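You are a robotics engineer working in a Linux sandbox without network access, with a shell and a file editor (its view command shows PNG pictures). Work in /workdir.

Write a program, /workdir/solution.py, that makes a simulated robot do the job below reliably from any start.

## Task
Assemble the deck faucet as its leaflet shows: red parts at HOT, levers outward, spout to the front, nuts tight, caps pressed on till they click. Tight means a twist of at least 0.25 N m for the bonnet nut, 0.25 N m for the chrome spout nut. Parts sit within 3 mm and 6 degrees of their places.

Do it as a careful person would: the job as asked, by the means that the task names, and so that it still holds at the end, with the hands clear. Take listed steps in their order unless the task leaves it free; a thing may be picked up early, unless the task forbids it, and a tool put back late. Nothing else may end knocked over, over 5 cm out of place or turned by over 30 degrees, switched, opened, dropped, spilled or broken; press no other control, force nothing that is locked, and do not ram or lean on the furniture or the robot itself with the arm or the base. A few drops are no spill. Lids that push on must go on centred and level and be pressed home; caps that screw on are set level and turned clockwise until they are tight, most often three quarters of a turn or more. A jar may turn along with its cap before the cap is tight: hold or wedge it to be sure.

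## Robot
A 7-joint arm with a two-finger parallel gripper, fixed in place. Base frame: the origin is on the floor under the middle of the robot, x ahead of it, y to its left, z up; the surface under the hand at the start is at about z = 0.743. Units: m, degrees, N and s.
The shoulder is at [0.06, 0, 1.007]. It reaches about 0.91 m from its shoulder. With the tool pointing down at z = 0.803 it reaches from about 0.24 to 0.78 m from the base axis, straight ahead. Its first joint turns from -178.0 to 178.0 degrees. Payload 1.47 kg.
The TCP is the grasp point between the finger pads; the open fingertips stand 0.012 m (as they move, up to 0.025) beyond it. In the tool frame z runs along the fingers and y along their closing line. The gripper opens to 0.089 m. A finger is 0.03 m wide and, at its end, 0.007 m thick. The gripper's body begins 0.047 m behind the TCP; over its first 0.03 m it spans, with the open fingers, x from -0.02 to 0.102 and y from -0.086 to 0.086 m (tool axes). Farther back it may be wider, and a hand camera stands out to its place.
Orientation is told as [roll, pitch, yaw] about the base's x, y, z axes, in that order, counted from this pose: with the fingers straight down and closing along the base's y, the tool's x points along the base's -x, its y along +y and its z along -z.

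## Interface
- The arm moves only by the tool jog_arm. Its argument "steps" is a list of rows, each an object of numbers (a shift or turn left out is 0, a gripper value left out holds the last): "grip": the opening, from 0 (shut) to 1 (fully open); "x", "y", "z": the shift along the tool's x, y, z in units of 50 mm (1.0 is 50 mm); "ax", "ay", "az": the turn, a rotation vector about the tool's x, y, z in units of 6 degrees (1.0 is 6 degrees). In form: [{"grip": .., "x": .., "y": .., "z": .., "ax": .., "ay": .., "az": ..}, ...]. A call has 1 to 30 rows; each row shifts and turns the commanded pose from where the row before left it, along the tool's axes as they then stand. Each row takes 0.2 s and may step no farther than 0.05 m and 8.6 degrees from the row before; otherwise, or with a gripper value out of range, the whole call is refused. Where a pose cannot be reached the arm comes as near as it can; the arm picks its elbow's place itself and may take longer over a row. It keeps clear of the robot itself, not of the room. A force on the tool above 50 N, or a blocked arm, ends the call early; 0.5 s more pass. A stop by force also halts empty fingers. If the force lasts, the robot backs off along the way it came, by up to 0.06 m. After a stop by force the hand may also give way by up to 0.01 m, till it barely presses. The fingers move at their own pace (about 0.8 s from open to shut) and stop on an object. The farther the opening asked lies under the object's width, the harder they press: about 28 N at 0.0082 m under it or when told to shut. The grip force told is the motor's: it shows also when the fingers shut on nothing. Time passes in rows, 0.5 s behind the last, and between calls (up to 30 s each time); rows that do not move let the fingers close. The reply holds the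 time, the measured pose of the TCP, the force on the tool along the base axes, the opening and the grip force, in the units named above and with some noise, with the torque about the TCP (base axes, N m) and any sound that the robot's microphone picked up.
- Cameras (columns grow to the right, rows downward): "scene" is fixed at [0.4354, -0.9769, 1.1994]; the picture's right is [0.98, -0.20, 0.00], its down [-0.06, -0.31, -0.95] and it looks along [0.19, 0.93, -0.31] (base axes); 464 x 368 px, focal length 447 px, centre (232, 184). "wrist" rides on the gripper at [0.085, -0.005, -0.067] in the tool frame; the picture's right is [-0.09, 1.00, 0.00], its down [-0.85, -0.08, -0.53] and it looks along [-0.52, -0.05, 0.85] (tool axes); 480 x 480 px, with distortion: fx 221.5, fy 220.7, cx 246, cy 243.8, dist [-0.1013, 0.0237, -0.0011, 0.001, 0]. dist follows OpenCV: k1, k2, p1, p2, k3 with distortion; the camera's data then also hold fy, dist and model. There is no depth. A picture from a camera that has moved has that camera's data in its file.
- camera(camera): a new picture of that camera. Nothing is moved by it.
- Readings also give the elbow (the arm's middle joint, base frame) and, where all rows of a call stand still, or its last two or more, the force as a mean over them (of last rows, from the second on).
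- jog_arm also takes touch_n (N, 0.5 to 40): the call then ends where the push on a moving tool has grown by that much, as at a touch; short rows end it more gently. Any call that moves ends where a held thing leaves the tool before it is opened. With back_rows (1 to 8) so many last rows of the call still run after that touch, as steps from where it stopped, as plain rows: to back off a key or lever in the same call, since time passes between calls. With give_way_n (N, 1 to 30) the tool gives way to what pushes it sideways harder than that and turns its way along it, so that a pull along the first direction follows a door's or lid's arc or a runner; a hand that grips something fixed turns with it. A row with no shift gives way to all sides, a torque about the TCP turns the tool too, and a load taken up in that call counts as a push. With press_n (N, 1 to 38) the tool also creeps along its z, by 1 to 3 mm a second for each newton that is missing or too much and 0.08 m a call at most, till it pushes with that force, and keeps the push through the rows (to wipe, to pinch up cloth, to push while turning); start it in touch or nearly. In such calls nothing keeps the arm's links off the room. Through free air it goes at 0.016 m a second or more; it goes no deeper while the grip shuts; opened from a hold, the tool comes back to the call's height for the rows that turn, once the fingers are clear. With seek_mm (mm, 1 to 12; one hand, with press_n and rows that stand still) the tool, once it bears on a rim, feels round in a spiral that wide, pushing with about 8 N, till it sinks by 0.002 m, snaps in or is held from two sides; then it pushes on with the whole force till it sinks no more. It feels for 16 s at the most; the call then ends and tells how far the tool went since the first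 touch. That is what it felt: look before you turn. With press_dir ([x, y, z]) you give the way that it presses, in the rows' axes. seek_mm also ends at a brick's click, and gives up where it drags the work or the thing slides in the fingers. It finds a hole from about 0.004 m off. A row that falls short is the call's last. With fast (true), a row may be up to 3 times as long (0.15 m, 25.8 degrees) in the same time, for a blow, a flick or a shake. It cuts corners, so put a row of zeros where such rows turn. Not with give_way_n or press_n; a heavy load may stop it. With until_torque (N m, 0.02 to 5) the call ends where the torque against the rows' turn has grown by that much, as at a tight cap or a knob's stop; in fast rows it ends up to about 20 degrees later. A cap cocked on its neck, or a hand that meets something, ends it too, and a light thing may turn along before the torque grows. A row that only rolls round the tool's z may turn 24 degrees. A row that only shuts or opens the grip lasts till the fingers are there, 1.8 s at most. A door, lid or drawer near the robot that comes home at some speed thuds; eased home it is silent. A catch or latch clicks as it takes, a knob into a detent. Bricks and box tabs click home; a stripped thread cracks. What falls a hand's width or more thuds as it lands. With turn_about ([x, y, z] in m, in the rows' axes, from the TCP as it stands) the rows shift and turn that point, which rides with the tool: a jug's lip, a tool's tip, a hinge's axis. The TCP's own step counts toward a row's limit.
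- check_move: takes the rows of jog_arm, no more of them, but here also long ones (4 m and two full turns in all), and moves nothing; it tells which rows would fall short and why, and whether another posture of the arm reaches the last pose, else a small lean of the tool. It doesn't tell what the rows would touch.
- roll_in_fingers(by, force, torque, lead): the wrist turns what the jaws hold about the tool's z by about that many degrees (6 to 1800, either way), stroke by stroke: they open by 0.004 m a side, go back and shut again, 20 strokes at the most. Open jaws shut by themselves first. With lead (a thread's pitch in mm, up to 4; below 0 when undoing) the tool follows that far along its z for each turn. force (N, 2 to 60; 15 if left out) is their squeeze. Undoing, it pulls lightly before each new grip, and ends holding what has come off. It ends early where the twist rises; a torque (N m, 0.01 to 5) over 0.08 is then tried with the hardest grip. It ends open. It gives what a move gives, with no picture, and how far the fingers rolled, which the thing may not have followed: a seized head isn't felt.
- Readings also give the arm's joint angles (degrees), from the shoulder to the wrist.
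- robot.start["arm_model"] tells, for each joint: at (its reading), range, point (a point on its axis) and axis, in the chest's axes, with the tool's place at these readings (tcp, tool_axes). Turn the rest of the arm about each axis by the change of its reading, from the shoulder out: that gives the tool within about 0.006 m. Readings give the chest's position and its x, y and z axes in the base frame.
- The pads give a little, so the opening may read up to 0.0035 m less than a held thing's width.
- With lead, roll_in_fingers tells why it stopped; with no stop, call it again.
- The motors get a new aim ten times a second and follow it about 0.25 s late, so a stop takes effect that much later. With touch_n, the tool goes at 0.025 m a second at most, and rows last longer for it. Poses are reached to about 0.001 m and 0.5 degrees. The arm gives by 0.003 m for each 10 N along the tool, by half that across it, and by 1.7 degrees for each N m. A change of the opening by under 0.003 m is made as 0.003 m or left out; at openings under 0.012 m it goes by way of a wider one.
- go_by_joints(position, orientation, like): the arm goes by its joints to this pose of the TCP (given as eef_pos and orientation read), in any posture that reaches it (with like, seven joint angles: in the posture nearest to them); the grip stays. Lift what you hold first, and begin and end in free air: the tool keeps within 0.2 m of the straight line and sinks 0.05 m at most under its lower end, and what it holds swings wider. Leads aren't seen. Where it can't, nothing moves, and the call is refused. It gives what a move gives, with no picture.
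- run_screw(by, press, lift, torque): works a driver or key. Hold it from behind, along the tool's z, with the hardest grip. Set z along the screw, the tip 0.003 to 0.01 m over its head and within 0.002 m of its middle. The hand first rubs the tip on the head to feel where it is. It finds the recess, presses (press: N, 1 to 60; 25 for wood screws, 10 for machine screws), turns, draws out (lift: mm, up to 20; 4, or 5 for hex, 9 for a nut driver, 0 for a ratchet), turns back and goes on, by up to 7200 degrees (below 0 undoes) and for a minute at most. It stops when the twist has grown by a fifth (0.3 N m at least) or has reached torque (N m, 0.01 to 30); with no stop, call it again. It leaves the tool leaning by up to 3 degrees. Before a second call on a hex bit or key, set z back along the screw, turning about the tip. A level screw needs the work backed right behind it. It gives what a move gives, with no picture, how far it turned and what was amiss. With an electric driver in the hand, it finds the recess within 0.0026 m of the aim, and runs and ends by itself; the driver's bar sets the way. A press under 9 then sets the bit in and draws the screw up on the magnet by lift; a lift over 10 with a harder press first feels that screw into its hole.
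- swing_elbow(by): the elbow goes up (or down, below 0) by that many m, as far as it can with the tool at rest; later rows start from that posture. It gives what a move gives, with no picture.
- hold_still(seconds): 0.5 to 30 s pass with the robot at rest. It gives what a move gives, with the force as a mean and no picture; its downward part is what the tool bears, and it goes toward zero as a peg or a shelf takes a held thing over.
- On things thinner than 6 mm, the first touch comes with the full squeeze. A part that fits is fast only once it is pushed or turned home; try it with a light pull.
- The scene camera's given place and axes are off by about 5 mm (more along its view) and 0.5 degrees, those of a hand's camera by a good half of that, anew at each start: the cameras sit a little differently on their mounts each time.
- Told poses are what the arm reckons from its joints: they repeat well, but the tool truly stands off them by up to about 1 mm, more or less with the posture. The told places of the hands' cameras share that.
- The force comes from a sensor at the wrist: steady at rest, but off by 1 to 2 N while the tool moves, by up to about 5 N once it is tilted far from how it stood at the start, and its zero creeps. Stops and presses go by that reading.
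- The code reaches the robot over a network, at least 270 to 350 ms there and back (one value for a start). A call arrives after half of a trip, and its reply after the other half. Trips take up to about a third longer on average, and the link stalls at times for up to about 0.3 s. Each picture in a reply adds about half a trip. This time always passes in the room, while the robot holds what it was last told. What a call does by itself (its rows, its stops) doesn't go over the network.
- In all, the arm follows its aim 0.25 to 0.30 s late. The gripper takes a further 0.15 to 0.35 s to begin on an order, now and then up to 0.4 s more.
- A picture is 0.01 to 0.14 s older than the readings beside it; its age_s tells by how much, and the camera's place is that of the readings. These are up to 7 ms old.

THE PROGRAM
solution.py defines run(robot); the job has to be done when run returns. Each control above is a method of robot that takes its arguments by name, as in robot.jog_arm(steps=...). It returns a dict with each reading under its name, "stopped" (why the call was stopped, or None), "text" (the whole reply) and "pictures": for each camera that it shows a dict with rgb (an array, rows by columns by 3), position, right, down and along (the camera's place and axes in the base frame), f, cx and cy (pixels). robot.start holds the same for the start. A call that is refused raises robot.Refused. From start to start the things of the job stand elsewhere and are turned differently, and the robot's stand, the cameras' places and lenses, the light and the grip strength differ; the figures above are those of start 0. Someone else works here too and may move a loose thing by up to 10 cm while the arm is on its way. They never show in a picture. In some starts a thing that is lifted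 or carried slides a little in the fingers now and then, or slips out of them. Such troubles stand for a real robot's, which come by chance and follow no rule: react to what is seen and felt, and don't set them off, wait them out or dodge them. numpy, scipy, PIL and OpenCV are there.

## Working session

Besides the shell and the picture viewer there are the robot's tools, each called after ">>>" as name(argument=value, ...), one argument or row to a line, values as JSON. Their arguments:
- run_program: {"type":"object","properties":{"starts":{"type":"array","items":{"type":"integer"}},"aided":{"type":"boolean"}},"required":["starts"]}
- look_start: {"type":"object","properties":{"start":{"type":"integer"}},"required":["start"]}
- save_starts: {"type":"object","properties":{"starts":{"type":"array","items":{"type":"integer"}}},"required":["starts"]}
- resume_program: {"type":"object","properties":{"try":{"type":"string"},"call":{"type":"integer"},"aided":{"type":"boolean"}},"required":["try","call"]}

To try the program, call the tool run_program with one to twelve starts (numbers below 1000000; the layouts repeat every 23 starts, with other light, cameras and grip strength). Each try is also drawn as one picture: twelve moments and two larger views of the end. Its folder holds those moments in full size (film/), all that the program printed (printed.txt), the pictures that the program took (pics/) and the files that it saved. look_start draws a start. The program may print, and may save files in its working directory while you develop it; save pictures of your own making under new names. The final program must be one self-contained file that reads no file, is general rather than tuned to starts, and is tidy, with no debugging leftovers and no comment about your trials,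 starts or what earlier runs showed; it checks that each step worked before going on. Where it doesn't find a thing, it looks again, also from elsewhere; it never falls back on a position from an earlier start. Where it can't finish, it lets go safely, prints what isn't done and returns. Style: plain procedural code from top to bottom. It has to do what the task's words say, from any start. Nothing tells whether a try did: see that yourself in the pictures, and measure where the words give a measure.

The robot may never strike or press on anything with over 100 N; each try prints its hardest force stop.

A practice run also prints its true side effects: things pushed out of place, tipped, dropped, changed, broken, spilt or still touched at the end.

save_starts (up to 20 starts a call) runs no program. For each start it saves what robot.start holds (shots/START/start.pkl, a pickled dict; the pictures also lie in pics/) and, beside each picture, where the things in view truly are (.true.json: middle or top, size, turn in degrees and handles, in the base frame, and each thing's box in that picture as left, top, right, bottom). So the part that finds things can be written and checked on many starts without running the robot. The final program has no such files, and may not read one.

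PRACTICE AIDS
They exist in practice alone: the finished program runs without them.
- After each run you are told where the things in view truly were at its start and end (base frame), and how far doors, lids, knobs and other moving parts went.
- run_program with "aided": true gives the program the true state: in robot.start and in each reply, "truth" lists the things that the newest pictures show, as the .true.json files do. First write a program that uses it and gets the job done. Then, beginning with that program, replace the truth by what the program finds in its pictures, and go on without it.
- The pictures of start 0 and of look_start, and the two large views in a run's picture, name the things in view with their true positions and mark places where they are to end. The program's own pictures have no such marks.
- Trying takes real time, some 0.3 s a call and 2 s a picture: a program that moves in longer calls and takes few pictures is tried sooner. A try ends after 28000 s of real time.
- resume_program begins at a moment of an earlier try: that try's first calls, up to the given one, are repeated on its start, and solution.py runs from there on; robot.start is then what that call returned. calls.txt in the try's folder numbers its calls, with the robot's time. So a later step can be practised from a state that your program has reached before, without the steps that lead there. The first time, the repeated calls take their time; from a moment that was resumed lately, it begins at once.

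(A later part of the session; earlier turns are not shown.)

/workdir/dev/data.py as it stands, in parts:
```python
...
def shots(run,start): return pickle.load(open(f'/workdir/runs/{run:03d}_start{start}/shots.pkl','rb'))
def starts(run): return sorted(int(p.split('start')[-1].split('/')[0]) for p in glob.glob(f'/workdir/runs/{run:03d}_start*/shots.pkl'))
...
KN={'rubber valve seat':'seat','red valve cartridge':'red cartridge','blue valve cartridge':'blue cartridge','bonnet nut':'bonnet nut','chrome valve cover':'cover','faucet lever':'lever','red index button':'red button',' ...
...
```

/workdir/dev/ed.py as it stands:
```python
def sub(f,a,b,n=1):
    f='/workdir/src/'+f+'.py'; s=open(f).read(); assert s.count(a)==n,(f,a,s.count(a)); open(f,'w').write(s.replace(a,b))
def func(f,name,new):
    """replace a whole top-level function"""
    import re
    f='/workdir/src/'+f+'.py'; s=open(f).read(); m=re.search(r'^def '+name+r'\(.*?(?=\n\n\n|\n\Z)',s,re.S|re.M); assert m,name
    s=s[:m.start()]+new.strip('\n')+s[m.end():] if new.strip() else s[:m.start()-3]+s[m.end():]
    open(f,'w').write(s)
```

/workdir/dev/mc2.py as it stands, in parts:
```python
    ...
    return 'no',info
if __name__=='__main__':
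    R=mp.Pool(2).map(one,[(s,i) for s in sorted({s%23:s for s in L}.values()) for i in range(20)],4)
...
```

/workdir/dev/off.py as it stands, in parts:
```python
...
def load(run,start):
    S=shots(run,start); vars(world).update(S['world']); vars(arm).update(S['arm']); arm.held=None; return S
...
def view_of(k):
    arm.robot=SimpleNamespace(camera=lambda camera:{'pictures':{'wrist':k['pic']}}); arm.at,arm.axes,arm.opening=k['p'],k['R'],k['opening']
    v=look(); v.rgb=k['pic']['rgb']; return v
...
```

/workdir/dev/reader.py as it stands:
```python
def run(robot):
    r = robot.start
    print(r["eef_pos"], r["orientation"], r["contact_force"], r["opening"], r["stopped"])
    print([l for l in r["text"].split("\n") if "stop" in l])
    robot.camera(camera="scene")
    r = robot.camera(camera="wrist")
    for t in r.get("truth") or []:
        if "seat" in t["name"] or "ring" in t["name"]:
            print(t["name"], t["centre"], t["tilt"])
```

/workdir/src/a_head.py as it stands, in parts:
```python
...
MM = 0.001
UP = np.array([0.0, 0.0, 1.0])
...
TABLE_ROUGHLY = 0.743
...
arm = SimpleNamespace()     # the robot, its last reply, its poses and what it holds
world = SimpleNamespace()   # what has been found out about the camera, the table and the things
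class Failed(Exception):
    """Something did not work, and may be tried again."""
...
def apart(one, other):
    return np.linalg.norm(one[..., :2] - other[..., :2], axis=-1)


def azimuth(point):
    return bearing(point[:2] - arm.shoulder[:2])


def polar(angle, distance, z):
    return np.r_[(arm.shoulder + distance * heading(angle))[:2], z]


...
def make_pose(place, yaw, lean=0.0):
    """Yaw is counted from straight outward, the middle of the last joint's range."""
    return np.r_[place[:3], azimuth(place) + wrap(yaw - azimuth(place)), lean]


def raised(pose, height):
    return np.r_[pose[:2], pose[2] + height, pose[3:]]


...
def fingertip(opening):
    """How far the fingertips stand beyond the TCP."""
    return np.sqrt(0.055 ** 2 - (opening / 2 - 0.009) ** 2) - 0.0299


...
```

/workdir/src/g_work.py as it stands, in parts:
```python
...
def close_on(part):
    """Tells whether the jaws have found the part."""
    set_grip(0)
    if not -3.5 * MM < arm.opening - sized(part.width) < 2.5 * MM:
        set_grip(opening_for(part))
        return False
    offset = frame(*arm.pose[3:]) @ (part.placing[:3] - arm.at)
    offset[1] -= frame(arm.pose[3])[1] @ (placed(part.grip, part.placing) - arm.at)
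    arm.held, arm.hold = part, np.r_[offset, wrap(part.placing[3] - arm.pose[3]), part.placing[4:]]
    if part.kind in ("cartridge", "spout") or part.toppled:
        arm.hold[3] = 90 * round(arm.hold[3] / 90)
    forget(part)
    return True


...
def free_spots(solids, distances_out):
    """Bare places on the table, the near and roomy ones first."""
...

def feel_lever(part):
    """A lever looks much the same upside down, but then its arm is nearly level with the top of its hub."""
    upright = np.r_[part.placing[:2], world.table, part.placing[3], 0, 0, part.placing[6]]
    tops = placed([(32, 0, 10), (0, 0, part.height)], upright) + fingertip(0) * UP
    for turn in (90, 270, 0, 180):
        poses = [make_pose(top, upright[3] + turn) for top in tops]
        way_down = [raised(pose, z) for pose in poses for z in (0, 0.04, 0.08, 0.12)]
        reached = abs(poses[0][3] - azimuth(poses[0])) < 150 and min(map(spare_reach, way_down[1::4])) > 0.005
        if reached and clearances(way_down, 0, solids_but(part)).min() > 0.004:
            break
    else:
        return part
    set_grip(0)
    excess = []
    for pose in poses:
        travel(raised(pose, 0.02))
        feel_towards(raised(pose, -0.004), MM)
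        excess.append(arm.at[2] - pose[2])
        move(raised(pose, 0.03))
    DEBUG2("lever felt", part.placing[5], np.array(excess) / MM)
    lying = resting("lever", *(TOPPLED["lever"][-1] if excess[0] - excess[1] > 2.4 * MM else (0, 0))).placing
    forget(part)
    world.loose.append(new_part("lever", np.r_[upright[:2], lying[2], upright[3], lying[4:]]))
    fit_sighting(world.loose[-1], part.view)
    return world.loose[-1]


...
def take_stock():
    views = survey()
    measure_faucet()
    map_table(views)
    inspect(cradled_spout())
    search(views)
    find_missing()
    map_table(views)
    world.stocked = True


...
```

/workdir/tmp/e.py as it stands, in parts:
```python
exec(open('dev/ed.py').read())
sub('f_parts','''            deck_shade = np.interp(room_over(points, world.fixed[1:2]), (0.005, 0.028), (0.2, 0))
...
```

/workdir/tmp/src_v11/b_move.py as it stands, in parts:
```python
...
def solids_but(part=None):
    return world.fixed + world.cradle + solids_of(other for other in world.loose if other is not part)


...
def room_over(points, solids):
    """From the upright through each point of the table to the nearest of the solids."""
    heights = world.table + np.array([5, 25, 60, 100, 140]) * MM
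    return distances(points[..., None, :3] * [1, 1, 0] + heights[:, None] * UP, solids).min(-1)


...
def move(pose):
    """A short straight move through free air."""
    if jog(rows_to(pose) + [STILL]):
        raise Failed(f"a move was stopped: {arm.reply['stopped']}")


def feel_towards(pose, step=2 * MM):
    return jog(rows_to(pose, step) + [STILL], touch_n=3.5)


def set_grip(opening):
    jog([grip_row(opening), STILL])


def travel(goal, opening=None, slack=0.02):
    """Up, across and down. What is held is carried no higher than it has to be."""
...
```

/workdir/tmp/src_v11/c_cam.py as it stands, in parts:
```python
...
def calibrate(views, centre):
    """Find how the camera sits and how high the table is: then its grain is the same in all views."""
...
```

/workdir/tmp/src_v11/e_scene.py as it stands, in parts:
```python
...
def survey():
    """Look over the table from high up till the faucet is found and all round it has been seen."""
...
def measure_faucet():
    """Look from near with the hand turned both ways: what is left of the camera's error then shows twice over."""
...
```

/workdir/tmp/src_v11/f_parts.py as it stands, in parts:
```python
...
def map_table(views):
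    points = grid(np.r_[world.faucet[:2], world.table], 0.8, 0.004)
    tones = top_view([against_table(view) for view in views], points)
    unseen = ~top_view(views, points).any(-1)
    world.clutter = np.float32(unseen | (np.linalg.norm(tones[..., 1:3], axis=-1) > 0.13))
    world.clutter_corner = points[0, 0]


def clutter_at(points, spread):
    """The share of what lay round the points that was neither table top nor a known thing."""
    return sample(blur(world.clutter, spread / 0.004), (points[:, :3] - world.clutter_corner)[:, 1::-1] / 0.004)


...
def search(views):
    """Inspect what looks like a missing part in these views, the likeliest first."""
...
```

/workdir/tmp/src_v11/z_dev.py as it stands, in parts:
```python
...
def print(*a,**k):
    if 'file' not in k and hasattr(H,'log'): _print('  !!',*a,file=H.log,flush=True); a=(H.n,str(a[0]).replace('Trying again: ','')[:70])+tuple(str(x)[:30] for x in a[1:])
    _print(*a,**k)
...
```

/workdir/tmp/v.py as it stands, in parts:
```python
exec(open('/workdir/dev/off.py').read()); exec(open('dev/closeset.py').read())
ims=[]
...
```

>>> resume_program(
  try="078_start534",
  call=1,
  aided=true,
)

```text
start 534: the program ran to its end; ended at 250 s after 91 calls; force stops 0; side effects: faucet seat1 is still touched; picture: runs/081_start534/film.png
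truly, at the start (base frame, m): rubber valve seat middle [0.501, 0.026, 0.748], turned -92.0 degrees; red valve cartridge middle [0.625, -0.367, 0.767], turned -74.0 degrees; chrome valve cover middle [0.734, 0.037, 0.756], turned -97.0 degrees; faucet lever middle [0.782, 0.216, 0.748], turned -10.0 degrees; white bearing ring middle [0.58, -0.031, 0.744], turned -92.0 degrees; rubber valve seat middle [0.572, -0.3, 0.748], turned -119.0 degrees; blue valve cartridge middle [0.65, 0.118, 0.767], turned -126.0 degrees; chrome valve cover middle [0.672, -0.46, 0.756], turned -141.0 degrees; faucet lever middle [0.619, -0.626, 0.748], turned 17.0 degrees; white bearing ring middle [0.467, -0.254, 0.744], turned -76.0 degrees; swing spout middle [0.521, -0.162, 0.775], turned -16.0 degrees; bonnet nut middle [0.678, 0.018, 0.747], turned -114.0 degrees; red index button middle [0.481, -0.406, 0.746], turned -74.0 degrees; bonnet nut middle [0.586, -0.421, 0.747], turned -83.0 degrees; blue index button middle [0.47, 0.081, 0.746], turned -138.0 degrees; chrome spout nut middle [0.755, 0.162, 0.746], turned -83.0 degrees
truly, at the end (base frame, m): rubber valve seat middle [0.501, 0.026, 0.748], turned -92.0 degrees; red valve cartridge middle [0.625, -0.367, 0.767], turned -74.0 degrees; chrome valve cover middle [0.734, 0.037, 0.756], turned -97.0 degrees; faucet lever middle [0.782, 0.216, 0.748], turned -10.0 degrees; white bearing ring middle [0.58, -0.031, 0.744], turned -92.0 degrees; rubber valve seat middle [0.569, -0.299, 0.768], turned -112.0 degrees; blue valve cartridge middle [0.65, 0.118, 0.767], turned -126.0 degrees; chrome valve cover middle [0.672, -0.46, 0.756], turned -141.0 degrees; faucet lever middle [0.619, -0.626, 0.748], turned 17.0 degrees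; white bearing ring middle [0.467, -0.254, 0.744], turned -76.0 degrees; swing spout middle [0.521, -0.162, 0.775], turned -16.0 degrees; bonnet nut middle [0.678, 0.018, 0.747], turned -114.0 degrees; red index button middle [0.481, -0.406, 0.746], turned -74.0 degrees; bonnet nut middle [0.586, -0.421, 0.747], turned -83.0 degrees; blue index button middle [0.47, 0.081, 0.746], turned -138.0 degrees; chrome spout nut middle [0.755, 0.162, 0.746], turned -83.0 degrees
80 the fingers did not close on the seat.
89 table 0.7436314569619885 [ 0.6473 -0.1817  0.8021 -7.63
89 Stopped: end of test. Not done: seat at HOT, seat at COLD, red
```

```bash
cd /workdir && cp dev/reader.py solution.py; d=$(ls -d runs/* | tail -1); echo $d; grep -n "bring_within" $d/log.txt | head -24 | cut -c1-260; python3 -c "
import pickle;W=pickle.load(open('$d/shots.pkl','rb'))['world'];print(W['table'],W['faucet'])"
```

```text
runs/081_start534
89:73 200.4 bring_within_reach/look_again/inspect/look_down_on/look_from/travel seat [0.5033, -0.2622, 0.8591] [0.0, 17.1, 149.8] F [-0.2, 0.1, 0.1] Tz 0.0 o 0.0319  TRUE [0.572, -0.3, 0.748] -119.0 tilt 0
90:74 bring_within_reach/look_again/inspect/look_down_on/look_from picture 34
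92:75 211.3 bring_within_reach/take/travel seat [0.5587, -0.2969, 0.7976] [0.0, 5.0, 172.4] F [-0.2, 0.2, 0.2] Tz 0.0 o 0.0319  TRUE [0.572, -0.3, 0.748] -119.0 tilt 0
93:76 bring_within_reach/take/confirm picture 35
94:77 213.2 bring_within_reach/take/move seat [0.5586, -0.297, 0.7893] [0.0, 5.0, 172.4] F [-0.1, 0.2, 0.1] Tz 0.0 o 0.0319  TRUE [0.572, -0.3, 0.748] -119.0 tilt 0
95:78 215.1 bring_within_reach/take/feel_towards seat [0.5588, -0.297, 0.7782] [0.0, 5.0, 172.4] F [-0.2, 0.0, 0.0] Tz 0.0 o 0.0319  TRUE [0.572, -0.3, 0.748] -119.0 tilt 0
96:79 217.3 bring_within_reach/take/close_on/set_grip seat [0.5585, -0.2969, 0.779] [0.0, 5.0, 172.4] F [-1.4, 0.0, 2.2] Tz 0.0 o 0.0  TRUE [0.575, -0.3, 0.748] -111.0 tilt 0
97:80 219.0 bring_within_reach/take/close_on/set_grip seat [0.5584, -0.2968, 0.7781] [0.0, 5.0, 172.4] F [0.2, 0.0, 0.1] Tz 0.0 o 0.0319  TRUE [0.575, -0.3, 0.748] -112.0 tilt 0
100:82 228.6 bring_within_reach/look_again/inspect/look_down_on/look_from/travel seat [0.5049, -0.2623, 0.8593] [-0.1, 16.3, 149.8] F [-0.2, 0.0, -0.1] Tz 0.0 o 0.0319  TRUE [0.575, -0.3, 0.748] -112.0 tilt 0
101:83 bring_within_reach/look_again/inspect/look_down_on/look_from picture 36
103:84 240.7 bring_within_reach/take/travel seat [0.563, -0.2961, 0.7967] [0.1, 0.0, 167.1] F [0.0, 0.1, 0.0] Tz 0.0 o 0.0319  TRUE [0.575, -0.3, 0.748] -112.0 tilt 0
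104:85 bring_within_reach/take/confirm picture 37
105:86 242.9 bring_within_reach/take/move seat [0.5624, -0.2969, 0.7885] [0.1, 0.1, 167.1] F [0.1, -0.1, -0.1] Tz 0.0 o 0.0319  TRUE [0.575, -0.3, 0.748] -112.0 tilt 0
106:87 244.8 bring_within_reach/take/feel_towards seat [0.5632, -0.2964, 0.7771] [0.0, 0.0, 167.6] F [0.0, -0.1, 0.1] Tz 0.0 o 0.0319  TRUE [0.575, -0.3, 0.748] -112.0 tilt 0
107:88 246.8 bring_within_reach/take/close_on/set_grip seat [0.5632, -0.2965, 0.777] [0.0, 0.0, 167.6] F [-0.1, 0.3, 0.2] Tz 0.0 o 0.0191  TRUE [0.575, -0.3, 0.748] -112.0 tilt 0
108:89 248.1 bring_within_reach/take/move seat [0.5572, -0.296, 0.7959] [0.0, 0.0, 167.6] F [-0.2, -0.2, -0.1] Tz 0.0 o 0.0191  TRUE [0.569, -0.299, 0.767] -112.0 tilt 0
0.7436314569619885 [ 0.64728399 -0.18170534  0.80213754 -7.63855747  0.          0.
  1.00485293]
```

>>> resume_program(
  try="078_start534",
  call=77,
  aided=true,
)

```text
start 534: the program ran to its end; ended at 215 s after 2 calls; force stops 0; side effects: none; picture: runs/082_start534/film.png
truly, at the start (base frame, m): rubber valve seat middle [0.501, 0.026, 0.748], turned -92.0 degrees; red valve cartridge middle [0.625, -0.367, 0.767], turned -74.0 degrees; chrome valve cover middle [0.734, 0.037, 0.756], turned -97.0 degrees; faucet lever middle [0.782, 0.216, 0.748], turned -10.0 degrees; white bearing ring middle [0.58, -0.031, 0.744], turned -92.0 degrees; rubber valve seat middle [0.572, -0.3, 0.748], turned -119.0 degrees; blue valve cartridge middle [0.65, 0.118, 0.767], turned -126.0 degrees; chrome valve cover middle [0.672, -0.46, 0.756], turned -141.0 degrees; faucet lever middle [0.619, -0.626, 0.748], turned 17.0 degrees; white bearing ring middle [0.467, -0.254, 0.744], turned -76.0 degrees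; swing spout middle [0.521, -0.162, 0.775], turned -16.0 degrees; bonnet nut middle [0.678, 0.018, 0.747], turned -114.0 degrees; red index button middle [0.481, -0.406, 0.746], turned -74.0 degrees; bonnet nut middle [0.586, -0.421, 0.747], turned -83.0 degrees; blue index button middle [0.47, 0.081, 0.746], turned -138.0 degrees; chrome spout nut middle [0.755, 0.162, 0.746], turned -83.0 degrees
truly, at the end (base frame, m): rubber valve seat middle [0.501, 0.026, 0.748], turned -92.0 degrees; red valve cartridge middle [0.625, -0.367, 0.767], turned -74.0 degrees; chrome valve cover middle [0.734, 0.037, 0.756], turned -97.0 degrees; faucet lever middle [0.782, 0.216, 0.748], turned -10.0 degrees; white bearing ring middle [0.58, -0.031, 0.744], turned -92.0 degrees; blue valve cartridge middle [0.65, 0.118, 0.767], turned -126.0 degrees; chrome valve cover middle [0.672, -0.46, 0.756], turned -141.0 degrees; white bearing ring middle [0.467, -0.254, 0.744], turned -76.0 degrees; swing spout middle [0.521, -0.162, 0.775], turned -16.0 degrees; bonnet nut middle [0.678, 0.018, 0.747], turned -114.0 degrees; red index button middle [0.481, -0.406, 0.746], turned -74.0 degrees; bonnet nut middle [0.586, -0.421, 0.747], turned -83.0 degrees; blue index button middle [0.47, 0.081, 0.746], turned -138.0 degrees; chrome spout nut middle [0.755, 0.162, 0.746], turned -83.0 degrees; black dome cap middle [0.695, -0.29, 0.748], turned -116.0 degrees; faucet leaflet middle [0.871, -0.208, 0.875], turned -101.0 degrees
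[0.5596, -0.2968, 0.7784] [0.0, 4.7, 172.4] [0.0, 0.0, -0.1] 0.0319 None
[]
rubber valve seat [0.501, 0.026, 0.748] 0
white bearing ring [0.58, -0.031, 0.744] 0
white bearing ring [0.467, -0.254, 0.744] 0
```

```bash
cd /workdir && cp tmp/final_4.py solution.py; grep -n "^def measure_faucet" -B62 -A32 solution.py
```

```text
640-def find_leaflet(views):
641-    """It stands behind the faucet: grey inside its rim, with wood outside."""
642-    pairs = [((4, y, 7), (-14, y, 0)) for y in np.linspace(-190, 190, 9)]
643-    pairs += [((0.53 * z, side * 207, z), (0.53 * z, side * 227, z)) for side in (-1, 1) for z in range(10, 160, 20)]
644-    placings = np.array([np.r_[(world.faucet[:3] + [x, y, 0] @ frame(world.faucet[3]))[:2], world.table,
645-                               world.faucet[3] + turn, 0, 0, size]
646-                         for x in np.arange(0.09, 0.22, 0.01) for y in np.arange(-0.3, 0.3, 0.01)
647-                         for turn in (-5, -2.5, 0, 2.5, 5) for size in (0.9, 0.96, 1.02, 1.08)])
648-    points = np.array([placed(pairs, placing) for placing in placings]).reshape(len(placings), -1, 3)
649-    scores = 0
650-    for view in views:
651-        pixels = project(view, points)
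652-        woody = np.clip(sample(view.tones, pixels)[..., 2] - world.wood[2], -0.16, -0.04)
653-        free = sample(view.free, pixels) > 0.99
654-        scores = scores + ((woody[:, 1::2] - woody[:, ::2]) * (free[:, 1::2] & free[:, ::2])).sum(1)
655-    rim = polygon([(0, -217, 0), (0, 217, 0), (143, 217, 274), (143, -217, 274)])
656-    freedoms = np.diag([0.01, 0.01, 0, 3, 0, 0, 0.04])
657-    return fit_outline(views, [rim] * len(views), placings[scores.argmax()], freedoms, (5, 4, 3, 2, 1))[0]
658-
659-
660-def survey():
661-    """Look over the table from high up till the faucet is found and all round it has been seen."""
662-    straighten(lookout(45, 0.45, 0))
663-    views, faucet = {}, None
664-    for angles in ((45, 22.5, 0, -22.5, -45), (-67.5, -34, -11, 11, 34, 67.5), (90, -90)):
665-        views.update({angle: look_from(lookout(angle)) for angle in angles})
666-        faucet = spot_faucet(list(views.values()))
667-        if faucet is not None:
668-            break
669-    else:
670-        raise Failed("the faucet was not found")
671-    middle = azimuth(faucet)
672-    for angle in np.arange(135, -136, -22.5):
673-        if abs(angle - middle) < 52 and angle not in views:
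674-            views[angle] = look_from(lookout(angle))
675-    views = list(views.values())
676-    for aside, turn, lean in ((-15, -90, 25), (-15, -120, 0), (0, 0, -5), (15, 120, 0), (15, 90, 25)):
677-        views.append(look_from(lookout(middle + aside, 0.48, lean, turn)))
678-    calibrate(views, polar(middle, 0.55, 0))
679-    faucet = spot_faucet(views)
680-    world.faucet, quality = (None, 0) if faucet is None else fit_faucet(views, faucet)
681-    if quality < 0.3:
682-        raise Failed("the faucet was not seen clearly")
683-    leaflet = find_leaflet(views)
684-    world.paper = median_tones(views, placed([(0.52 * z, y, z) for z in range(20, 200, 10)
685-                                              for y in range(-180, 181, 20)], leaflet))
686-    world.fixed = [(np.r_[world.faucet[:6], 1], DECK),
687-                   (world.faucet, PLATE), (world.faucet, (0, 0, 0, 0, 11, 0, POST_TOP)),
688-                   (leaflet + [0, 0, 0, 0, -27.5, 0, 0], (0, 8, -222, 222, 0, 0, 320)),
689-                   (leaflet, (100, 205, -222, 222, 0, 0, 180))]
690-    world.fixed += [(world.faucet, (0, 0, y, y, 15, 0, SOCKET_TOP)) for y in (SITES["HOT"], SITES["COLD"])]
691-    world.fixed += [(np.r_[world.faucet[:6], 1], foot) for foot in DECK_FEET]
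692-    cradle = np.r_[world.faucet[:3] + CRADLE_PLACE @ frame(world.faucet[3]), world.faucet[3:]]
693-    world.cradle = [(cradle, block) for block in CRADLE]
694-    return views
695-
696-
697-def camera_pose_over(point, yaw, lean=0.0):
698-    """The pose that puts the camera at this point."""
699-    return make_pose(point - tool_axes([0, 0, 0, yaw, lean]) @ arm.camera, yaw, lean)
700-
701-
702:def measure_faucet():
703-    """Look from near with the hand turned both ways: what is left of the camera's error then shows twice over."""
704-    middle = azimuth(world.faucet)
705-    left, right = ([look_from(camera_pose_over(placed((0, y * side, POST_TOP + 130), world.faucet), middle + 90 * side))
706-                    for y in (SITES["HOT"], 0, SITES["COLD"])] for side in (1, -1))
707-    for _ in range(2):
708-        error = (fit_faucet(left, world.faucet)[0] - fit_faucet(right, world.faucet)[0])[:3] * [0.5, 0.5, 0]
709-        world.mount[:3] -= error @ left[0].axes
710-        world.faucet, sharpness = fit_faucet(left + right, world.faucet)
711-    if sharpness < 0.3:
712-        raise Failed("the faucet was not seen clearly from near")
713-
714-
715-# ---------------------------------------------------------------- how the parts look
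716-
717-def matter(part, points):
718-    """For points in the part's own frame: which are well inside it, and which are in it or its hollows."""
719-    section = np.zeros((260, 130), np.uint8)
720-    cv2.fillPoly(section, [np.int32(np.round(np.add(part.section, (0, 5)) * 4))], 1)
721-    section = cv2.erode(section, np.ones((5, 5)))
722-    x, y, z = np.moveaxis(points, -1, 0)
723-    cells = np.int32(z * 4 + 20.5).clip(0, 259), np.int32(np.hypot(x, y) * 4 + 0.5).clip(0, 129)
724-    solid, hull = section[cells] > 0, np.maximum.accumulate(section[:, ::-1], axis=1)[:, ::-1][cells] > 0
725-    for x0, x1, half0, half1, z0, z1, rise, filled in part.bars:
726-        share, skin = (x - x0) / (x1 - x0), 0.5 if filled else -0.5
727-        depth = np.min([x - x0, x1 - x, half0 + share * (half1 - half0) - np.abs(y),
728-                        z - share * rise - z0, z1 + share * rise - z], axis=0)
729-        solid[depth > skin] = filled
730-    return solid, hull
731-
732-
733-def creases(part):
734-    edges = [circle(radius, z) for radius, z in part.section if radius]
```

```bash
cd /workdir; cmp solution.py tmp/final_4.py && echo same; cat > dev/tab.py <<'E'
import sys; sys.path.insert(0,'/workdir/dev')
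from data import *
A=[]
for run in map(int,sys.argv[1:]):
  for s in starts(run):
    try: D=shots(run,s)
    except Exception: continue
    if not isinstance(D,dict) or D['world'].get('faucet') is None: continue
    T={}
    for k in D['shots'][:12]:
        for t in k['truth'] or []:
            if t['name'] in KN and t['name']!='swing spout' and t['tilt']<2: T[(t['name'],tuple(np.round(t['centre'][:2],2)))]=t['centre'][2]-t['size'][2]/2
    if len(T)<10: continue
    z=np.array(list(T.values())); z=z[abs(z-np.median(z))<0.002].mean(); W=D['world']
    A.append((run,s,s%23,(W['table']-z)*1000,(W['faucet'][2]-0.06-z)*1000)); del D
A=np.array(A); print(len(A),'mean',A[:,3:].mean(0),'sd',A[:,3:].std(0),'min',A[:,3:].min(0),'max',A[:,3:].max(0), 'corr',np.corrcoef(A[:,3],A[:,4])[0,1])
for a in A[np.argsort(-abs(A[:,3]))][:12]: print(a.round(1))
E
python3 dev/tab.py 28 29 30 31 36 55 61 70 81; grep -n "world.table *[-+]\?=\|world.table,.*=" solution.py; grep -n "^def calibrate" -B50 -A45 solution.py | cut -d- -f2- 
```

```text
same
76 mean [0.1544 0.3317] sd [1.1769 0.8828] min [-2.3254 -1.6068] max [6.1553 2.4156] corr 0.5842275479397162
[55.  86.  17.   6.2  0.5]
[ 81.  534.    5.    3.8   2.3]
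[55.  82.  13.   2.4  2.4]
[55.  88.  19.  -2.3 -0.5]
[31.  57.  11.   2.   1.2]
[28.  30.   7.   1.8  1.7]
[31.  51.   5.  -1.5 -0.9]
[ 70.  308.    9.   -1.5  -1.1]
[36.  74.   5.   1.4  1.7]
[31.  63.  17.  -1.4  0.1]
[36.  71.   2.   1.3  2.2]
[36.  64.  18.  -1.3 -1.6]
498:    world.mount, world.table = numbers[:6], numbers[6]
812:        level = 0.007 * round(min(widest - world.table, 0.04 if part.kind == "spout" else 0.028) / 0.007)
1538:    world.mount, world.table, world.stocked = np.zeros(6), TABLE_ROUGHLY, False
        axes=Rotation.from_matrix(np.c_[picture["right"], picture["down"], picture["along"]]).as_matrix(),
        focal=np.array([picture["f"], picture.get("fy", picture["f"])]),
        centre=np.array([picture["cx"], picture["cy"]]), lens=picture.get("dist", np.zeros(5)),
        free=np.zeros(rgb.shape[:2], np.float32))
    view.free[5:int(project(view, arm.at - 0.015 * arm.axes[:, 2])[1]), 5:-5] = 1
    finger = np.array([(x, y, z) for x in (-16, 16) for y, z in ((-1, 1), (9, 1), (-1, -60), (35, -60))]) * MM
    finger += [0, arm.opening / 2, fingertip(arm.opening)]
    for side in (-1, 1):
        mask_out(view, view.free, arm.at + finger * [1, side, 1] @ arm.axes.T)
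    return view


def look_from(pose, opening=None):
    untwist(70)
    travel(within_reach(pose, 0.008), opening)
    return look()


def without(view, solids):
    """The view without what the solids hide."""
    free = view.free.copy()
    for placing, (x0, x1, y0, y1, rounding, z0, z1) in solids:
        spans = np.linspace((x0, y0, z0), (x1, y1, z1), 3 if rounding else 12)
        corners = np.stack(np.meshgrid(*spans.T), -1).reshape(-1, 1, 3) + rounding * heading(np.arange(0, 360, 30.0))
        corners = placed(corners.reshape(-1, 3), placing)
        corners = corners[(corners - view.place) @ view.axes[:, 2] > 0.01]
        if len(corners):
            mask_out(view, free, corners)
    return SimpleNamespace(**{**vars(view), "free": free})


def median_tones(views, points):
    return np.median(np.concatenate([
        sample(view.tones, project(view, points))[sample(view.free, project(view, points)) > 0.9]
        for view in views]), axis=0)


def wood_mask(view):
    tones = blur(view.tones, 1.5)
    level = cv2.medianBlur(np.uint8(tones[..., 0] * 40), 41) / 40
    wood = (np.linalg.norm(tones[..., 1:] - world.wood[1:], axis=-1) < 0.14) & (np.abs(tones[..., 0] - level) < 0.2)
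    return np.float32(cv2.erode(np.uint8(wood * view.free), np.ones((9, 9))))


def grain_mismatch(numbers, views, grains, points, seen):
    world.mount, world.table = numbers[:6], numbers[6]
    values = np.array([sample(grain, project(view, points + world.table * UP)) for view, grain in zip(views, grains)])
    return (values - (values * seen).sum(0) / seen.sum(0))[seen]


503:def calibrate(views, centre):
    """Find how the camera sits and how high the table is: then its grain is the same in all views."""
    world.wood = median_tones(views, grid(np.r_[centre[:2], world.table], 0.3, 0.01))
    masks = [wood_mask(view) for view in views]
    numbers = np.r_[world.mount, world.table]
    for sigma, step in ((4, 0.012), (2, 0.008), (1, 0.0056)):
        grains, seen = [], []
        points = grid(np.r_[centre[:2], world.table], 0.5, step)
        for view, mask in zip(views, masks):
            shade = (view.tones[..., 0] - 0.7 * view.tones[..., 2]) * mask
            fine, coarse = (blur(shade, width) / (blur(mask, width) + 1e-6) for width in (sigma, 3 * sigma))
            grains.append(fine - coarse)
            near = np.linalg.norm(points - view.place, axis=-1) < 0.65
            seen.append(near & (sample(blur(mask, sigma), project(view, points)) > 0.9))
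        shared = np.sum(seen, axis=0) > 2
        if shared.sum() < 300:
            raise Failed("too little of the table is in view")
        data = views, grains, points[shared] * [1, 1, 0], np.array(seen)[:, shared]
        nudges = 0.7 * MM * sigma * np.array([1, 1, 1, 2, 2, 2, 1])
        for _ in range(7):
            slopes = np.array([grain_mismatch(numbers + nudge, *data) - grain_mismatch(numbers - nudge, *data)
                               for nudge in np.diag(nudges)]) / 2
            misses = grain_mismatch(numbers, *data)
            heft = slopes / (1 + (misses / (3 * np.median(np.abs(misses)))) ** 2)
            numbers = numbers - 1.5 * nudges * np.linalg.solve(heft @ slopes.T, heft @ misses)


# ---------------------------------------------------------------- fitting outlines to pictures
# An outline is an array of edge points, each with its place and its direction.

def circle(radius, z, y=0.0):
    angles = np.arange(0, 360, 5.0 if radius > 9 else 10.0)
    return np.stack([radius * heading(angles) + [0, y, z], heading(angles + 90)], 1)


def line(start, end):
    span = np.subtract(end, start)
    length = np.linalg.norm(span)
    return np.array([[start + span * t, span / length] for t in np.linspace(0.15, 0.85, 6 + int(length / 4))])


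def polygon(corners):
    return np.concatenate([line(corners[k - 1], corners[k]) for k in range(len(corners))])


def rectangle(half_x, half_y, z, y=0.0):
```

```bash
cd /workdir && cat dev/off.py; grep -n "^def map_table" -B3 -A28 solution.py | cut -d- -f2-; grep -n "^def fit_faucet" -A10 solution.py | cut -d- -f2-; grep -n "^def cradled_spout" -A6 solution.py | cut -d- -f2-;  grep -n "^def room_over" -A4 solution.py | cut -d- -f2-; grep -ln "def map_table\|def survey\|def calibrate\|def take_stock" src/*; nproc
```

```text
import sys; sys.path.insert(0,'/workdir/dev')
from data import *
exec(''.join(open('/workdir/src/%s.py'%n).read() for n in 'a_head b_move c_cam d_edge e_scene f_parts g_work'.split()))
def DEBUG(*a): pass
def DEBUG2(*a): pass
def load(run,start):
    S=shots(run,start); vars(world).update(S['world']); vars(arm).update(S['arm']); arm.held=None; return S
def ff(p): return (frame(world.faucet[3])@(np.array(p[:3])-world.faucet[:3])*1000).round(0)
def rebuild(S,call,done,name):
    """the world as it was at a call: loose parts from the truth; gives the named part's last fitted placing"""
    world.fixed=[(world.fixed[0][0],DECK)]+world.fixed[1:7]+[(world.fixed[0][0],f) for f in DECK_FEET]; world.done=done
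    world.fixed+=solids_of(new_part(s[0],seat_of(*s)) for s in STEPS[:done]); world.bad_grasps=[]
    world.loose=[cradled_spout()]
    cr=np.r_[world.faucet[:3]+CRADLE_PLACE@frame(world.faucet[3]),world.faucet[3:]]; world.cradle=[(cr,b) for b in CRADLE]
    P=[c['part'] for c in S['shots'] if c['part'] and c['part'][0]==name and c['n']<=call]
    return new_part(name,P[-1][1])
def at(name,x,y,yaw,tilt,roll):
    p=resting(name,tilt,roll).placing; yaw+=world.faucet[3]
    return new_part(name,np.r_[(world.faucet[:3]+np.array([x,y,0])*MM@frame(world.faucet[3]))*[1,1,0]+p[:3]@frame(yaw),yaw,p[4:]])
class H: pass
def view_of(k):
    arm.robot=SimpleNamespace(camera=lambda camera:{'pictures':{'wrist':k['pic']}}); arm.at,arm.axes,arm.opening=k['p'],k['R'],k['opening']
    v=look(); v.rgb=k['pic']['rgb']; return v
arm.shoulder=np.array([0.06,0,1.007]); arm.held=None
def tplacing(t):
    k=KN[t['name']]; c=np.r_[t['centre'][:2],t['centre'][2]-t['size'][2]/2]; y=t['yaw']
    if abs(c[2]-world.table)<0.0025: c[2]=world.table
    if k=='lever': c=c-sized(26.2)*heading(y)
    if k=='spout': y=y-90; c=c-sized(65.3)*heading(y)
    return np.r_[c,y,0,0,world.faucet[6]]
    return best


968:def map_table(views):
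    points = grid(np.r_[world.faucet[:2], world.table], 0.8, 0.004)
    tones = top_view([against_table(view) for view in views], points)
    unseen = ~top_view(views, points).any(-1)
    world.clutter = np.float32(unseen | (np.linalg.norm(tones[..., 1:3], axis=-1) > 0.13))
    world.clutter_corner = points[0, 0]


def clutter_at(points, spread):
    """The share of what lay round the points that was neither table top nor a known thing."""
    return sample(blur(world.clutter, spread / 0.004), (points[:, :3] - world.clutter_corner)[:, 1::-1] / 0.004)


def doubt(part):
    """A true part has the table all round it."""
    points = grid(middle_of(part), 0.14, 0.007).reshape(-1, 3)
    around = np.abs(distances(points, solids_of([part])) - 0.04) < 0.012
    return max(clutter_at(points[around], 0.004).mean() - 0.1, 0)


def search(views):
    """Inspect what looks like a missing part in these views, the likeliest first."""
    cameras = [0.42 * UP] + [0.42 * UP + 0.17 * heading(angle) for angle in range(0, 360, 90)]
    guesses = sightings([against_table(view) for view in views],
                        world.faucet, 0.6, 0.0025, cameras, postures(missing()))
    guesses = [guess for guess in guesses if 0.25 < apart(guess.placing, arm.shoulder) < 0.9]
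    middles = np.array([middle_of(guess) for guess in guesses] + [world.faucet[:3]])
    for guess, there in zip(guesses, clutter_at(middles, 0.006) * world.stocked):
        guess.likeness -= doubt(guess) + 0.5 * there + 0.5 * max(apart(guess.placing, world.faucet) - 0.5, 0)
631:def fit_faucet(views, placing):
    freedoms = np.diag([0.005, 0.005, 0.003, 3, 0, 0, 0.05])
    labels = [rectangle(10, 17, LABEL_TOP, y) for y in (-51.7, 51.7)]
    rims = [circle(radius, SOCKET_TOP, SITES[site]) for radius in (10.65, 15) for site in ("HOT", "COLD")]
    placing, _ = fit_outline(views, [np.concatenate(labels)] * len(views), placing, freedoms, (4, 3, 2, 1))
    outline = np.concatenate(labels + rims + [circle(7.6, POST_TOP)])
    return fit_outline(views, [outline] * len(views), placing, freedoms, (1.5, 1, 1))


def find_leaflet(views):
    """It stands behind the faucet: grey inside its rim, with wood outside."""
917:def cradled_spout():
    """Where to look for the spout: on its peg or just beside it."""
    cradle = world.cradle[0][0]
    return spun(new_part("spout", np.r_[placed(PEG, cradle), cradle[3] - 90, cradle[4:]]), 0, 0.013)


def on_cradle(part):
213:def room_over(points, solids):
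    """From the upright through each point of the table to the nearest of the solids."""
    heights = world.table + np.array([5, 25, 60, 100, 140]) * MM
    return distances(points[..., None, :3] * [1, 1, 0] + heights[:, None] * UP, solids).min(-1)

src/c_cam.py
src/e_scene.py
src/f_parts.py
src/g_work.py
src/z_topple.py
2
```

```bash
cd /workdir && python3 - <<'E'
exec(open('dev/ed.py').read())
sub('c_cam','def calibrate(views, centre):','def calibrate(views, centre, table_known=False):')
sub('c_cam','''        nudges = 0.7 * MM * sigma * np.array([1, 1, 1, 2, 2, 2, 1])
''','''        nudges = 0.7 * MM * sigma * np.diag([1, 1, 1, 2, 2, 2, 1])[:7 - table_known]
''')
sub('c_cam','for nudge in np.diag(nudges)]) / 2','for nudge in nudges]) / 2')
sub('c_cam','''            numbers = numbers - 1.5 * nudges * np.linalg.solve(heft @ slopes.T, heft @ misses)
''','''            numbers = numbers - 1.5 * np.linalg.solve(heft @ slopes.T, heft @ misses) @ nudges
    world.mount, world.table = numbers[:6], numbers[6]
''')
E
cat > dev/tab2.py <<'E'
exec(open('/workdir/dev/off.py').read())
cv2.setNumThreads(1)
def one(a):
    global look_from, straighten
    run,s=a; D=shots(run,s); E=D['world'].get('end',[]); vars(arm).update(D['arm'])
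    T={}
    for k in D['shots'][:12]:
        for t in k['truth'] or []:
            if t['name'] in KN and t['name']!='swing spout' and t['tilt']<2: T[(t['name'],tuple(np.round(t['centre'][:2],2)))]=t['centre'][2]-t['size'][2]/2
    if len(T)<10: return
    z=np.array(list(T.values())); z=z[abs(z-np.median(z))<0.002].mean()
    c=[t['centre'] for t in E if t['name'] in('black dome cap','chrome spout nut','red index button','blue index button') and t['centre'][2]>z+.1]
    c=np.mean(c,0) if len(c) in (4,8) else np.full(3,np.nan)
    far=[view_of(k) for k in D['shots'] if 'survey' in k['tag']]; near=[view_of(k) for k in D['shots'] if 'measure_faucet' in k['tag']]
    if len(near)!=6: return
    q=list(far); look_from=lambda *a:q.pop(0); straighten=lambda p:0
    world.mount,world.table=np.zeros(6),TABLE_ROUGHLY
    try: views=survey()
    except Exception as e: print(a,repr(e)); return
    m0,f0,t0=world.mount.copy(),world.faucet.copy(),world.table
    q[:]=near; measure_faucet(); A=world.faucet.copy(); mA=world.mount.copy()
    world.mount,world.faucet,world.table=m0,f0,z
    calibrate(views,polar(azimuth(f0),.55,0),True)
    q[:]=near; measure_faucet(); B=world.faucet.copy()
    e=lambda F:np.r_[(F[:2]-c[:2]),F[2]-.06-z]*1000
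    r=np.r_[run,s,(t0-z)*1000,e(A),e(B),A[6]*100,B[6]*100,mA[2]*1000,world.mount[2]*1000]; print(r.round(1),flush=True); return r
if __name__=='__main__':
    from multiprocessing import Pool
    L=[(r,s) for r in map(int,sys.argv[1:]) for s in starts(r)]
    with Pool(2) as p: R=np.array([r for r in p.map(one,L,1) if r is not None])
    print(len(R),np.nanmean(R[:,2:],0).round(2),np.nanstd(R[:,2:],0).round(2),sep='\n')
E
OMP_NUM_THREADS=1 OPENBLAS_NUM_THREADS=1 timeout 570 python3 dev/tab2.py 81 55 36 70
```

```text
multiprocessing.pool.RemoteTraceback: 
"""
Traceback (most recent call last):
  File "/workdir/dev/tab2.py", line 14, in one
    far=[view_of(k) for k in D['shots'] if 'survey' in k['tag']]; near=[view_of(k) for k in D['shots'] if 'measure_faucet' in k['tag']]
         ~~~~~~~^^^
  File "<string>", line 23, in view_of
  File "<string>", line 457, in look
  File "<string>", line 431, in project
AttributeError: 'types.SimpleNamespace' object has no attribute 'mount'
"""

The above exception was the direct cause of the following exception:

Traceback (most recent call last):
  File "/workdir/dev/tab2.py", line 30, in <module>
    with Pool(2) as p: R=np.array([r for r in p.map(one,L,1) if r is not None])
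                                              ~~~~~^^^^^^^^^
AttributeError: 'types.SimpleNamespace' object has no attribute 'mount'
```

```bash
cd /workdir && sed -i "s/^    far=\[view_of/    world.mount=np.zeros(6); far=[view_of/" dev/tab2.py && OMP_NUM_THREADS=1 OPENBLAS_NUM_THREADS=1 timeout 570 python3 dev/tab2.py 81 55 36 70 2>&1 | tail -40
```

```text
[ 55.   80.    1.1   0.1  -0.3   0.5   0.1  -0.3  -0.3 100.8 100.8   3.3   3.9]
[ 81.  534.    3.8   nan   nan   2.3   nan   nan  -0.5 100.5 100.5  -7.8  -5.4]
[ 55.   82.    2.4   0.5  -0.3   2.4   0.5  -0.3   0.9 103.7 103.7   2.5   3.7]
[ 55.   81.   -0.5  -0.4  -0.4   0.3  -0.4  -0.4   0.6 106.1 106.1  -4.6  -5. ]
[ 55.   85.   -0.9   0.6  -0.6  -0.2   0.6  -0.6   0.2 101.5 101.5  -3.1  -3.5]
[ 55.   86.   -0.6   nan   nan   0.7   nan   nan   1.1 106.5 106.5  -3.   -3.3]
[55.  87.  -0.9  0.2  1.7 -1.6  0.2  1.7 -0.9 93.1 93.1 -2.7 -3.2]
[ 55.   88.   -2.3   0.6  -0.5  -0.5   0.6  -0.5   1.1 105.4 105.4   0.7  -0.6]
[ 55.   89.   -0.1   0.   -0.5   0.7   0.   -0.5   0.7 103.4 103.4   5.1   5.1]
[55.  90.   0.2  0.3  0.4  0.4  0.3  0.4  0.3 98.7 98.7 -3.8 -3.7]
[55.  91.  -1.   0.4 -0.9 -0.7  0.4 -0.9  0.  99.3 99.3  0.1 -0.5]
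[36.  64.  -1.2  nan  nan -1.6  nan  nan -0.8 93.1 93.1 -1.9 -2.5]
[ 36.   66.    0.7  -0.2  -0.2   0.6  -0.2  -0.2   0.1 103.4 103.4  -5.2  -4.8]
[36.  67.   1.   0.1  0.1  1.   0.1  0.1  0.2 98.7 98.7 -6.2 -5.6]
[36.  68.  -0.3  nan  nan -0.4  nan  nan -0.2 99.2 99.2  1.1  0.9]
[36.  69.  -0.8 -0.7  0.4 -0.8 -0.7  0.4 -0.2 99.7 99.7  5.7  5.2]
[36.  70.   0.6  0.1  0.2  0.   0.1  0.2 -0.5 96.4 96.4 -4.9 -4.5]
[ 36.   71.    1.3  -0.4   0.2   2.2  -0.4   0.2   1.2 108.6 108.6   0.7   1.5]
[ 36.   72.   -1.    0.   -0.8   0.6   0.   -0.8   1.3 106.9 106.9   0.1  -0.5]
[36.  73.   0.2  0.6 -0.3 -0.3  0.6 -0.3 -0.5 95.5 95.5 -2.6 -2.5]
[ 36.   75.   -1.2   0.3  -0.4  -0.    0.3  -0.4   0.7 101.3 101.3   0.9   0.3]
[ 36.   74.    1.4   0.1   0.3   1.7   0.1   0.3   0.6 100.7 100.7   0.8   1.7]
[ 70.   86.    0.    0.    0.3   1.    0.    0.3   1.  106.4 106.4  -3.1  -3.1]
[ 70.  133.    0.4   0.2  -1.3  -0.4   0.2  -1.3  -0.6  93.   93.    1.3   1.4]
[ 70.  318.    0.6  -0.5  -0.3   1.5  -0.5  -0.3   0.9 105.1 105.1  -0.5  -0. ]
[ 70.  308.   -1.5   0.2  -0.5  -1.1   0.2  -0.5   0.   98.4  98.4  -0.3  -1.2]
[ 70.  319.    1.1  -0.1  -0.3   0.7  -0.1  -0.3  -0.1 103.2 103.2  -6.   -5.4]
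[ 70.  320.    0.4   0.3  -0.    1.    0.3  -0.    0.6  98.6  98.6  -0.7  -0.4]
[ 70.  324.   -0.3   0.2  -0.7   0.7   0.2  -0.7   0.9 108.7 108.7   5.4   5.2]
[ 70.  331.    1.2  -1.    0.    0.4  -1.    0.   -0.6  98.1  98.1  -3.6  -2.8]
30
[  0.12   0.06  -0.18   0.36   0.06  -0.18   0.24 101.13 101.13  -1.07  -0.98]
[1.23 0.38 0.57 1.01 0.38 0.57 0.65 4.38 4.38 3.44 3.29]
```

```bash
cd /workdir && python3 - <<'E'
exec(open('dev/ed.py').read())
func('g_work','feel_lever','''
def feel_height(pose, leeway):
    """How far above this pose the shut fingers touch something."""
    travel(raised(pose, leeway), 0)
    if not feel_towards(raised(pose, 0.01), 4 * MM):
        feel_towards(raised(pose, -0.01), MM)
    excess = arm.at[2] - pose[2]
    move(raised(arm.pose, 0.03))
    return excess


def feel_table():
    """Touch a bare spot: that tells the table's height better than the pictures do."""
    spots = free_spots(solids_but(), np.arange(0.36, 0.6, 0.02))
    spots = spots[room_over(spots, solids_but()) > 0.13]
    while len(spots):
        spot = spots[np.argmin(clutter_at(spots, 0.04) + 0.02 * apart(spots, world.faucet))]
        excess = feel_height(make_pose(spot + fingertip(0) * UP, azimuth(spot)), 0.07)
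        if abs(excess) < 0.007:
            world.table += excess
            return
        spots = spots[apart(spots, spot) > 0.1]
    raise Failed("the table was not felt where it was seen")


@@FEEL_LEVER@@
''')
import re
old=open('tmp/src_v11/g_work.py').read()
fl=re.search(r'^def feel_lever\(.*?(?=\n\n\n|\n\Z)',old,re.S|re.M).group(0)
a='''    set_grip(0)
    excess = []
    for pose in poses:
        travel(raised(pose, 0.02))
        feel_towards(raised(pose, -0.004), MM)
        excess.append(arm.at[2] - pose[2])
        move(raised(pose, 0.03))
'''
assert a in fl
fl=fl.replace(a,'''    set_grip(0)
    excess = [feel_height(pose, 0.02) for pose in poses]
''')
sub('g_work','@@FEEL_LEVER@@',fl)
sub('g_work','''    travel(raised(pose, leeway), 0)
''','''    travel(raised(pose, leeway))
''')
sub('g_work','''    spots = spots[room_over(spots, solids_but()) > 0.13]
''','''    spots = spots[room_over(spots, solids_but()) > 0.13]
    set_grip(0)
''')
sub('g_work','''    views = survey()
    measure_faucet()
''','''    views = survey()
    map_table(views)
    feel_table()
    calibrate(views, polar(azimuth(world.faucet), 0.55, 0), table_known=True)
    measure_faucet()
''')
E
grep -n "^def take_stock" -A16 src/g_work.py; grep -n "^def solids_but" -A8 src/*.py; grep -n "^def against_table" -A14 src/*.py | cut -d- -f3-; grep -n "look_from(" src/[a-g]_*.py | grep -v f_aided | cut -c1-170
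```

```text
503:def take_stock():
504-    views = survey()
505-    map_table(views)
506-    feel_table()
507-    calibrate(views, polar(azimuth(world.faucet), 0.55, 0), table_known=True)
508-    measure_faucet()
509-    map_table(views)
510-    inspect(cradled_spout())
511-    search(views)
512-    find_missing()
513-    map_table(views)
514-    world.stocked = True
515-
516-
517-def withdraw():
518-    back_off()
519-    travel(lookout(azimuth(arm.pose), 0.5, 0), FULL_OPENING)
src/b_move.py:31:def solids_but(part=None):
src/b_move.py-32-    return world.fixed + world.cradle + solids_of(other for other in world.loose if other is not part)
src/b_move.py-33-
src/b_move.py-34-
src/b_move.py-35-def distances(points, solids):
src/b_move.py-36-    """From each point to the nearest of the solids."""
src/b_move.py-37-    least = np.full(points.shape[:-1], np.inf)
src/b_move.py-38-    for placing, (x0, x1, y0, y1, rounding, z0, z1) in solids:
src/b_move.py-39-        x, y, z = np.moveaxis(unplaced(points, placing), -1, 0)
src/f_parts.py:83:def against_table(view):
    """The view with the table's tones taken off, and without the known things."""
    view = without(view, world.fixed + solids_of(world.loose))
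    tones = view.tones - world.wood
    woody = np.exp(-(np.linalg.norm(tones[..., 1:], axis=-1) / 0.07) ** 2) * view.free
    tones = tones - blur(tones * woody[..., None], 25) / (blur(woody, 25)[..., None] + 0.003)
    view.tones = np.float32(np.dstack([tones * TONE_WEIGHTS, view.free]))
    return view


def sightings(views, centre, half, step, cameras, guesses):
    """Compare the table round a centre with parts that lie as guessed: name, tilt and roll."""
    found, pictures, rim = [], {}, round(0.1 / step)
    for guess in guesses:
        part = resting(*guess)
src/c_cam.py:58:def look_from(pose, opening=None):
src/e_scene.py:74:        views.update({angle: look_from(lookout(angle)) for angle in angles})
src/e_scene.py:83:            views[angle] = look_from(lookout(angle))
src/e_scene.py:86:        views.append(look_from(lookout(middle + aside, 0.48, lean, turn)))
src/e_scene.py:114:    left, right = ([look_from(camera_pose_over(placed((0, y * side, POST_TOP + 130), world.faucet), middle + 90 * side))
src/f_parts.py:175:    return look_from(pose, opening_for(part))
src/f_parts.py:302:        search([look_from(lookout(angle, 0.58, lean), FULL_OPENING) for angle in angles]
src/f_parts.py:303:               + [look_from(lookout(angle, 0.4, 0)) for angle in angles[::-2]])
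src/g_work.py:429:    view = look_from(camera_pose_over(over, azimuth(over)), FULL_OPENING)
```

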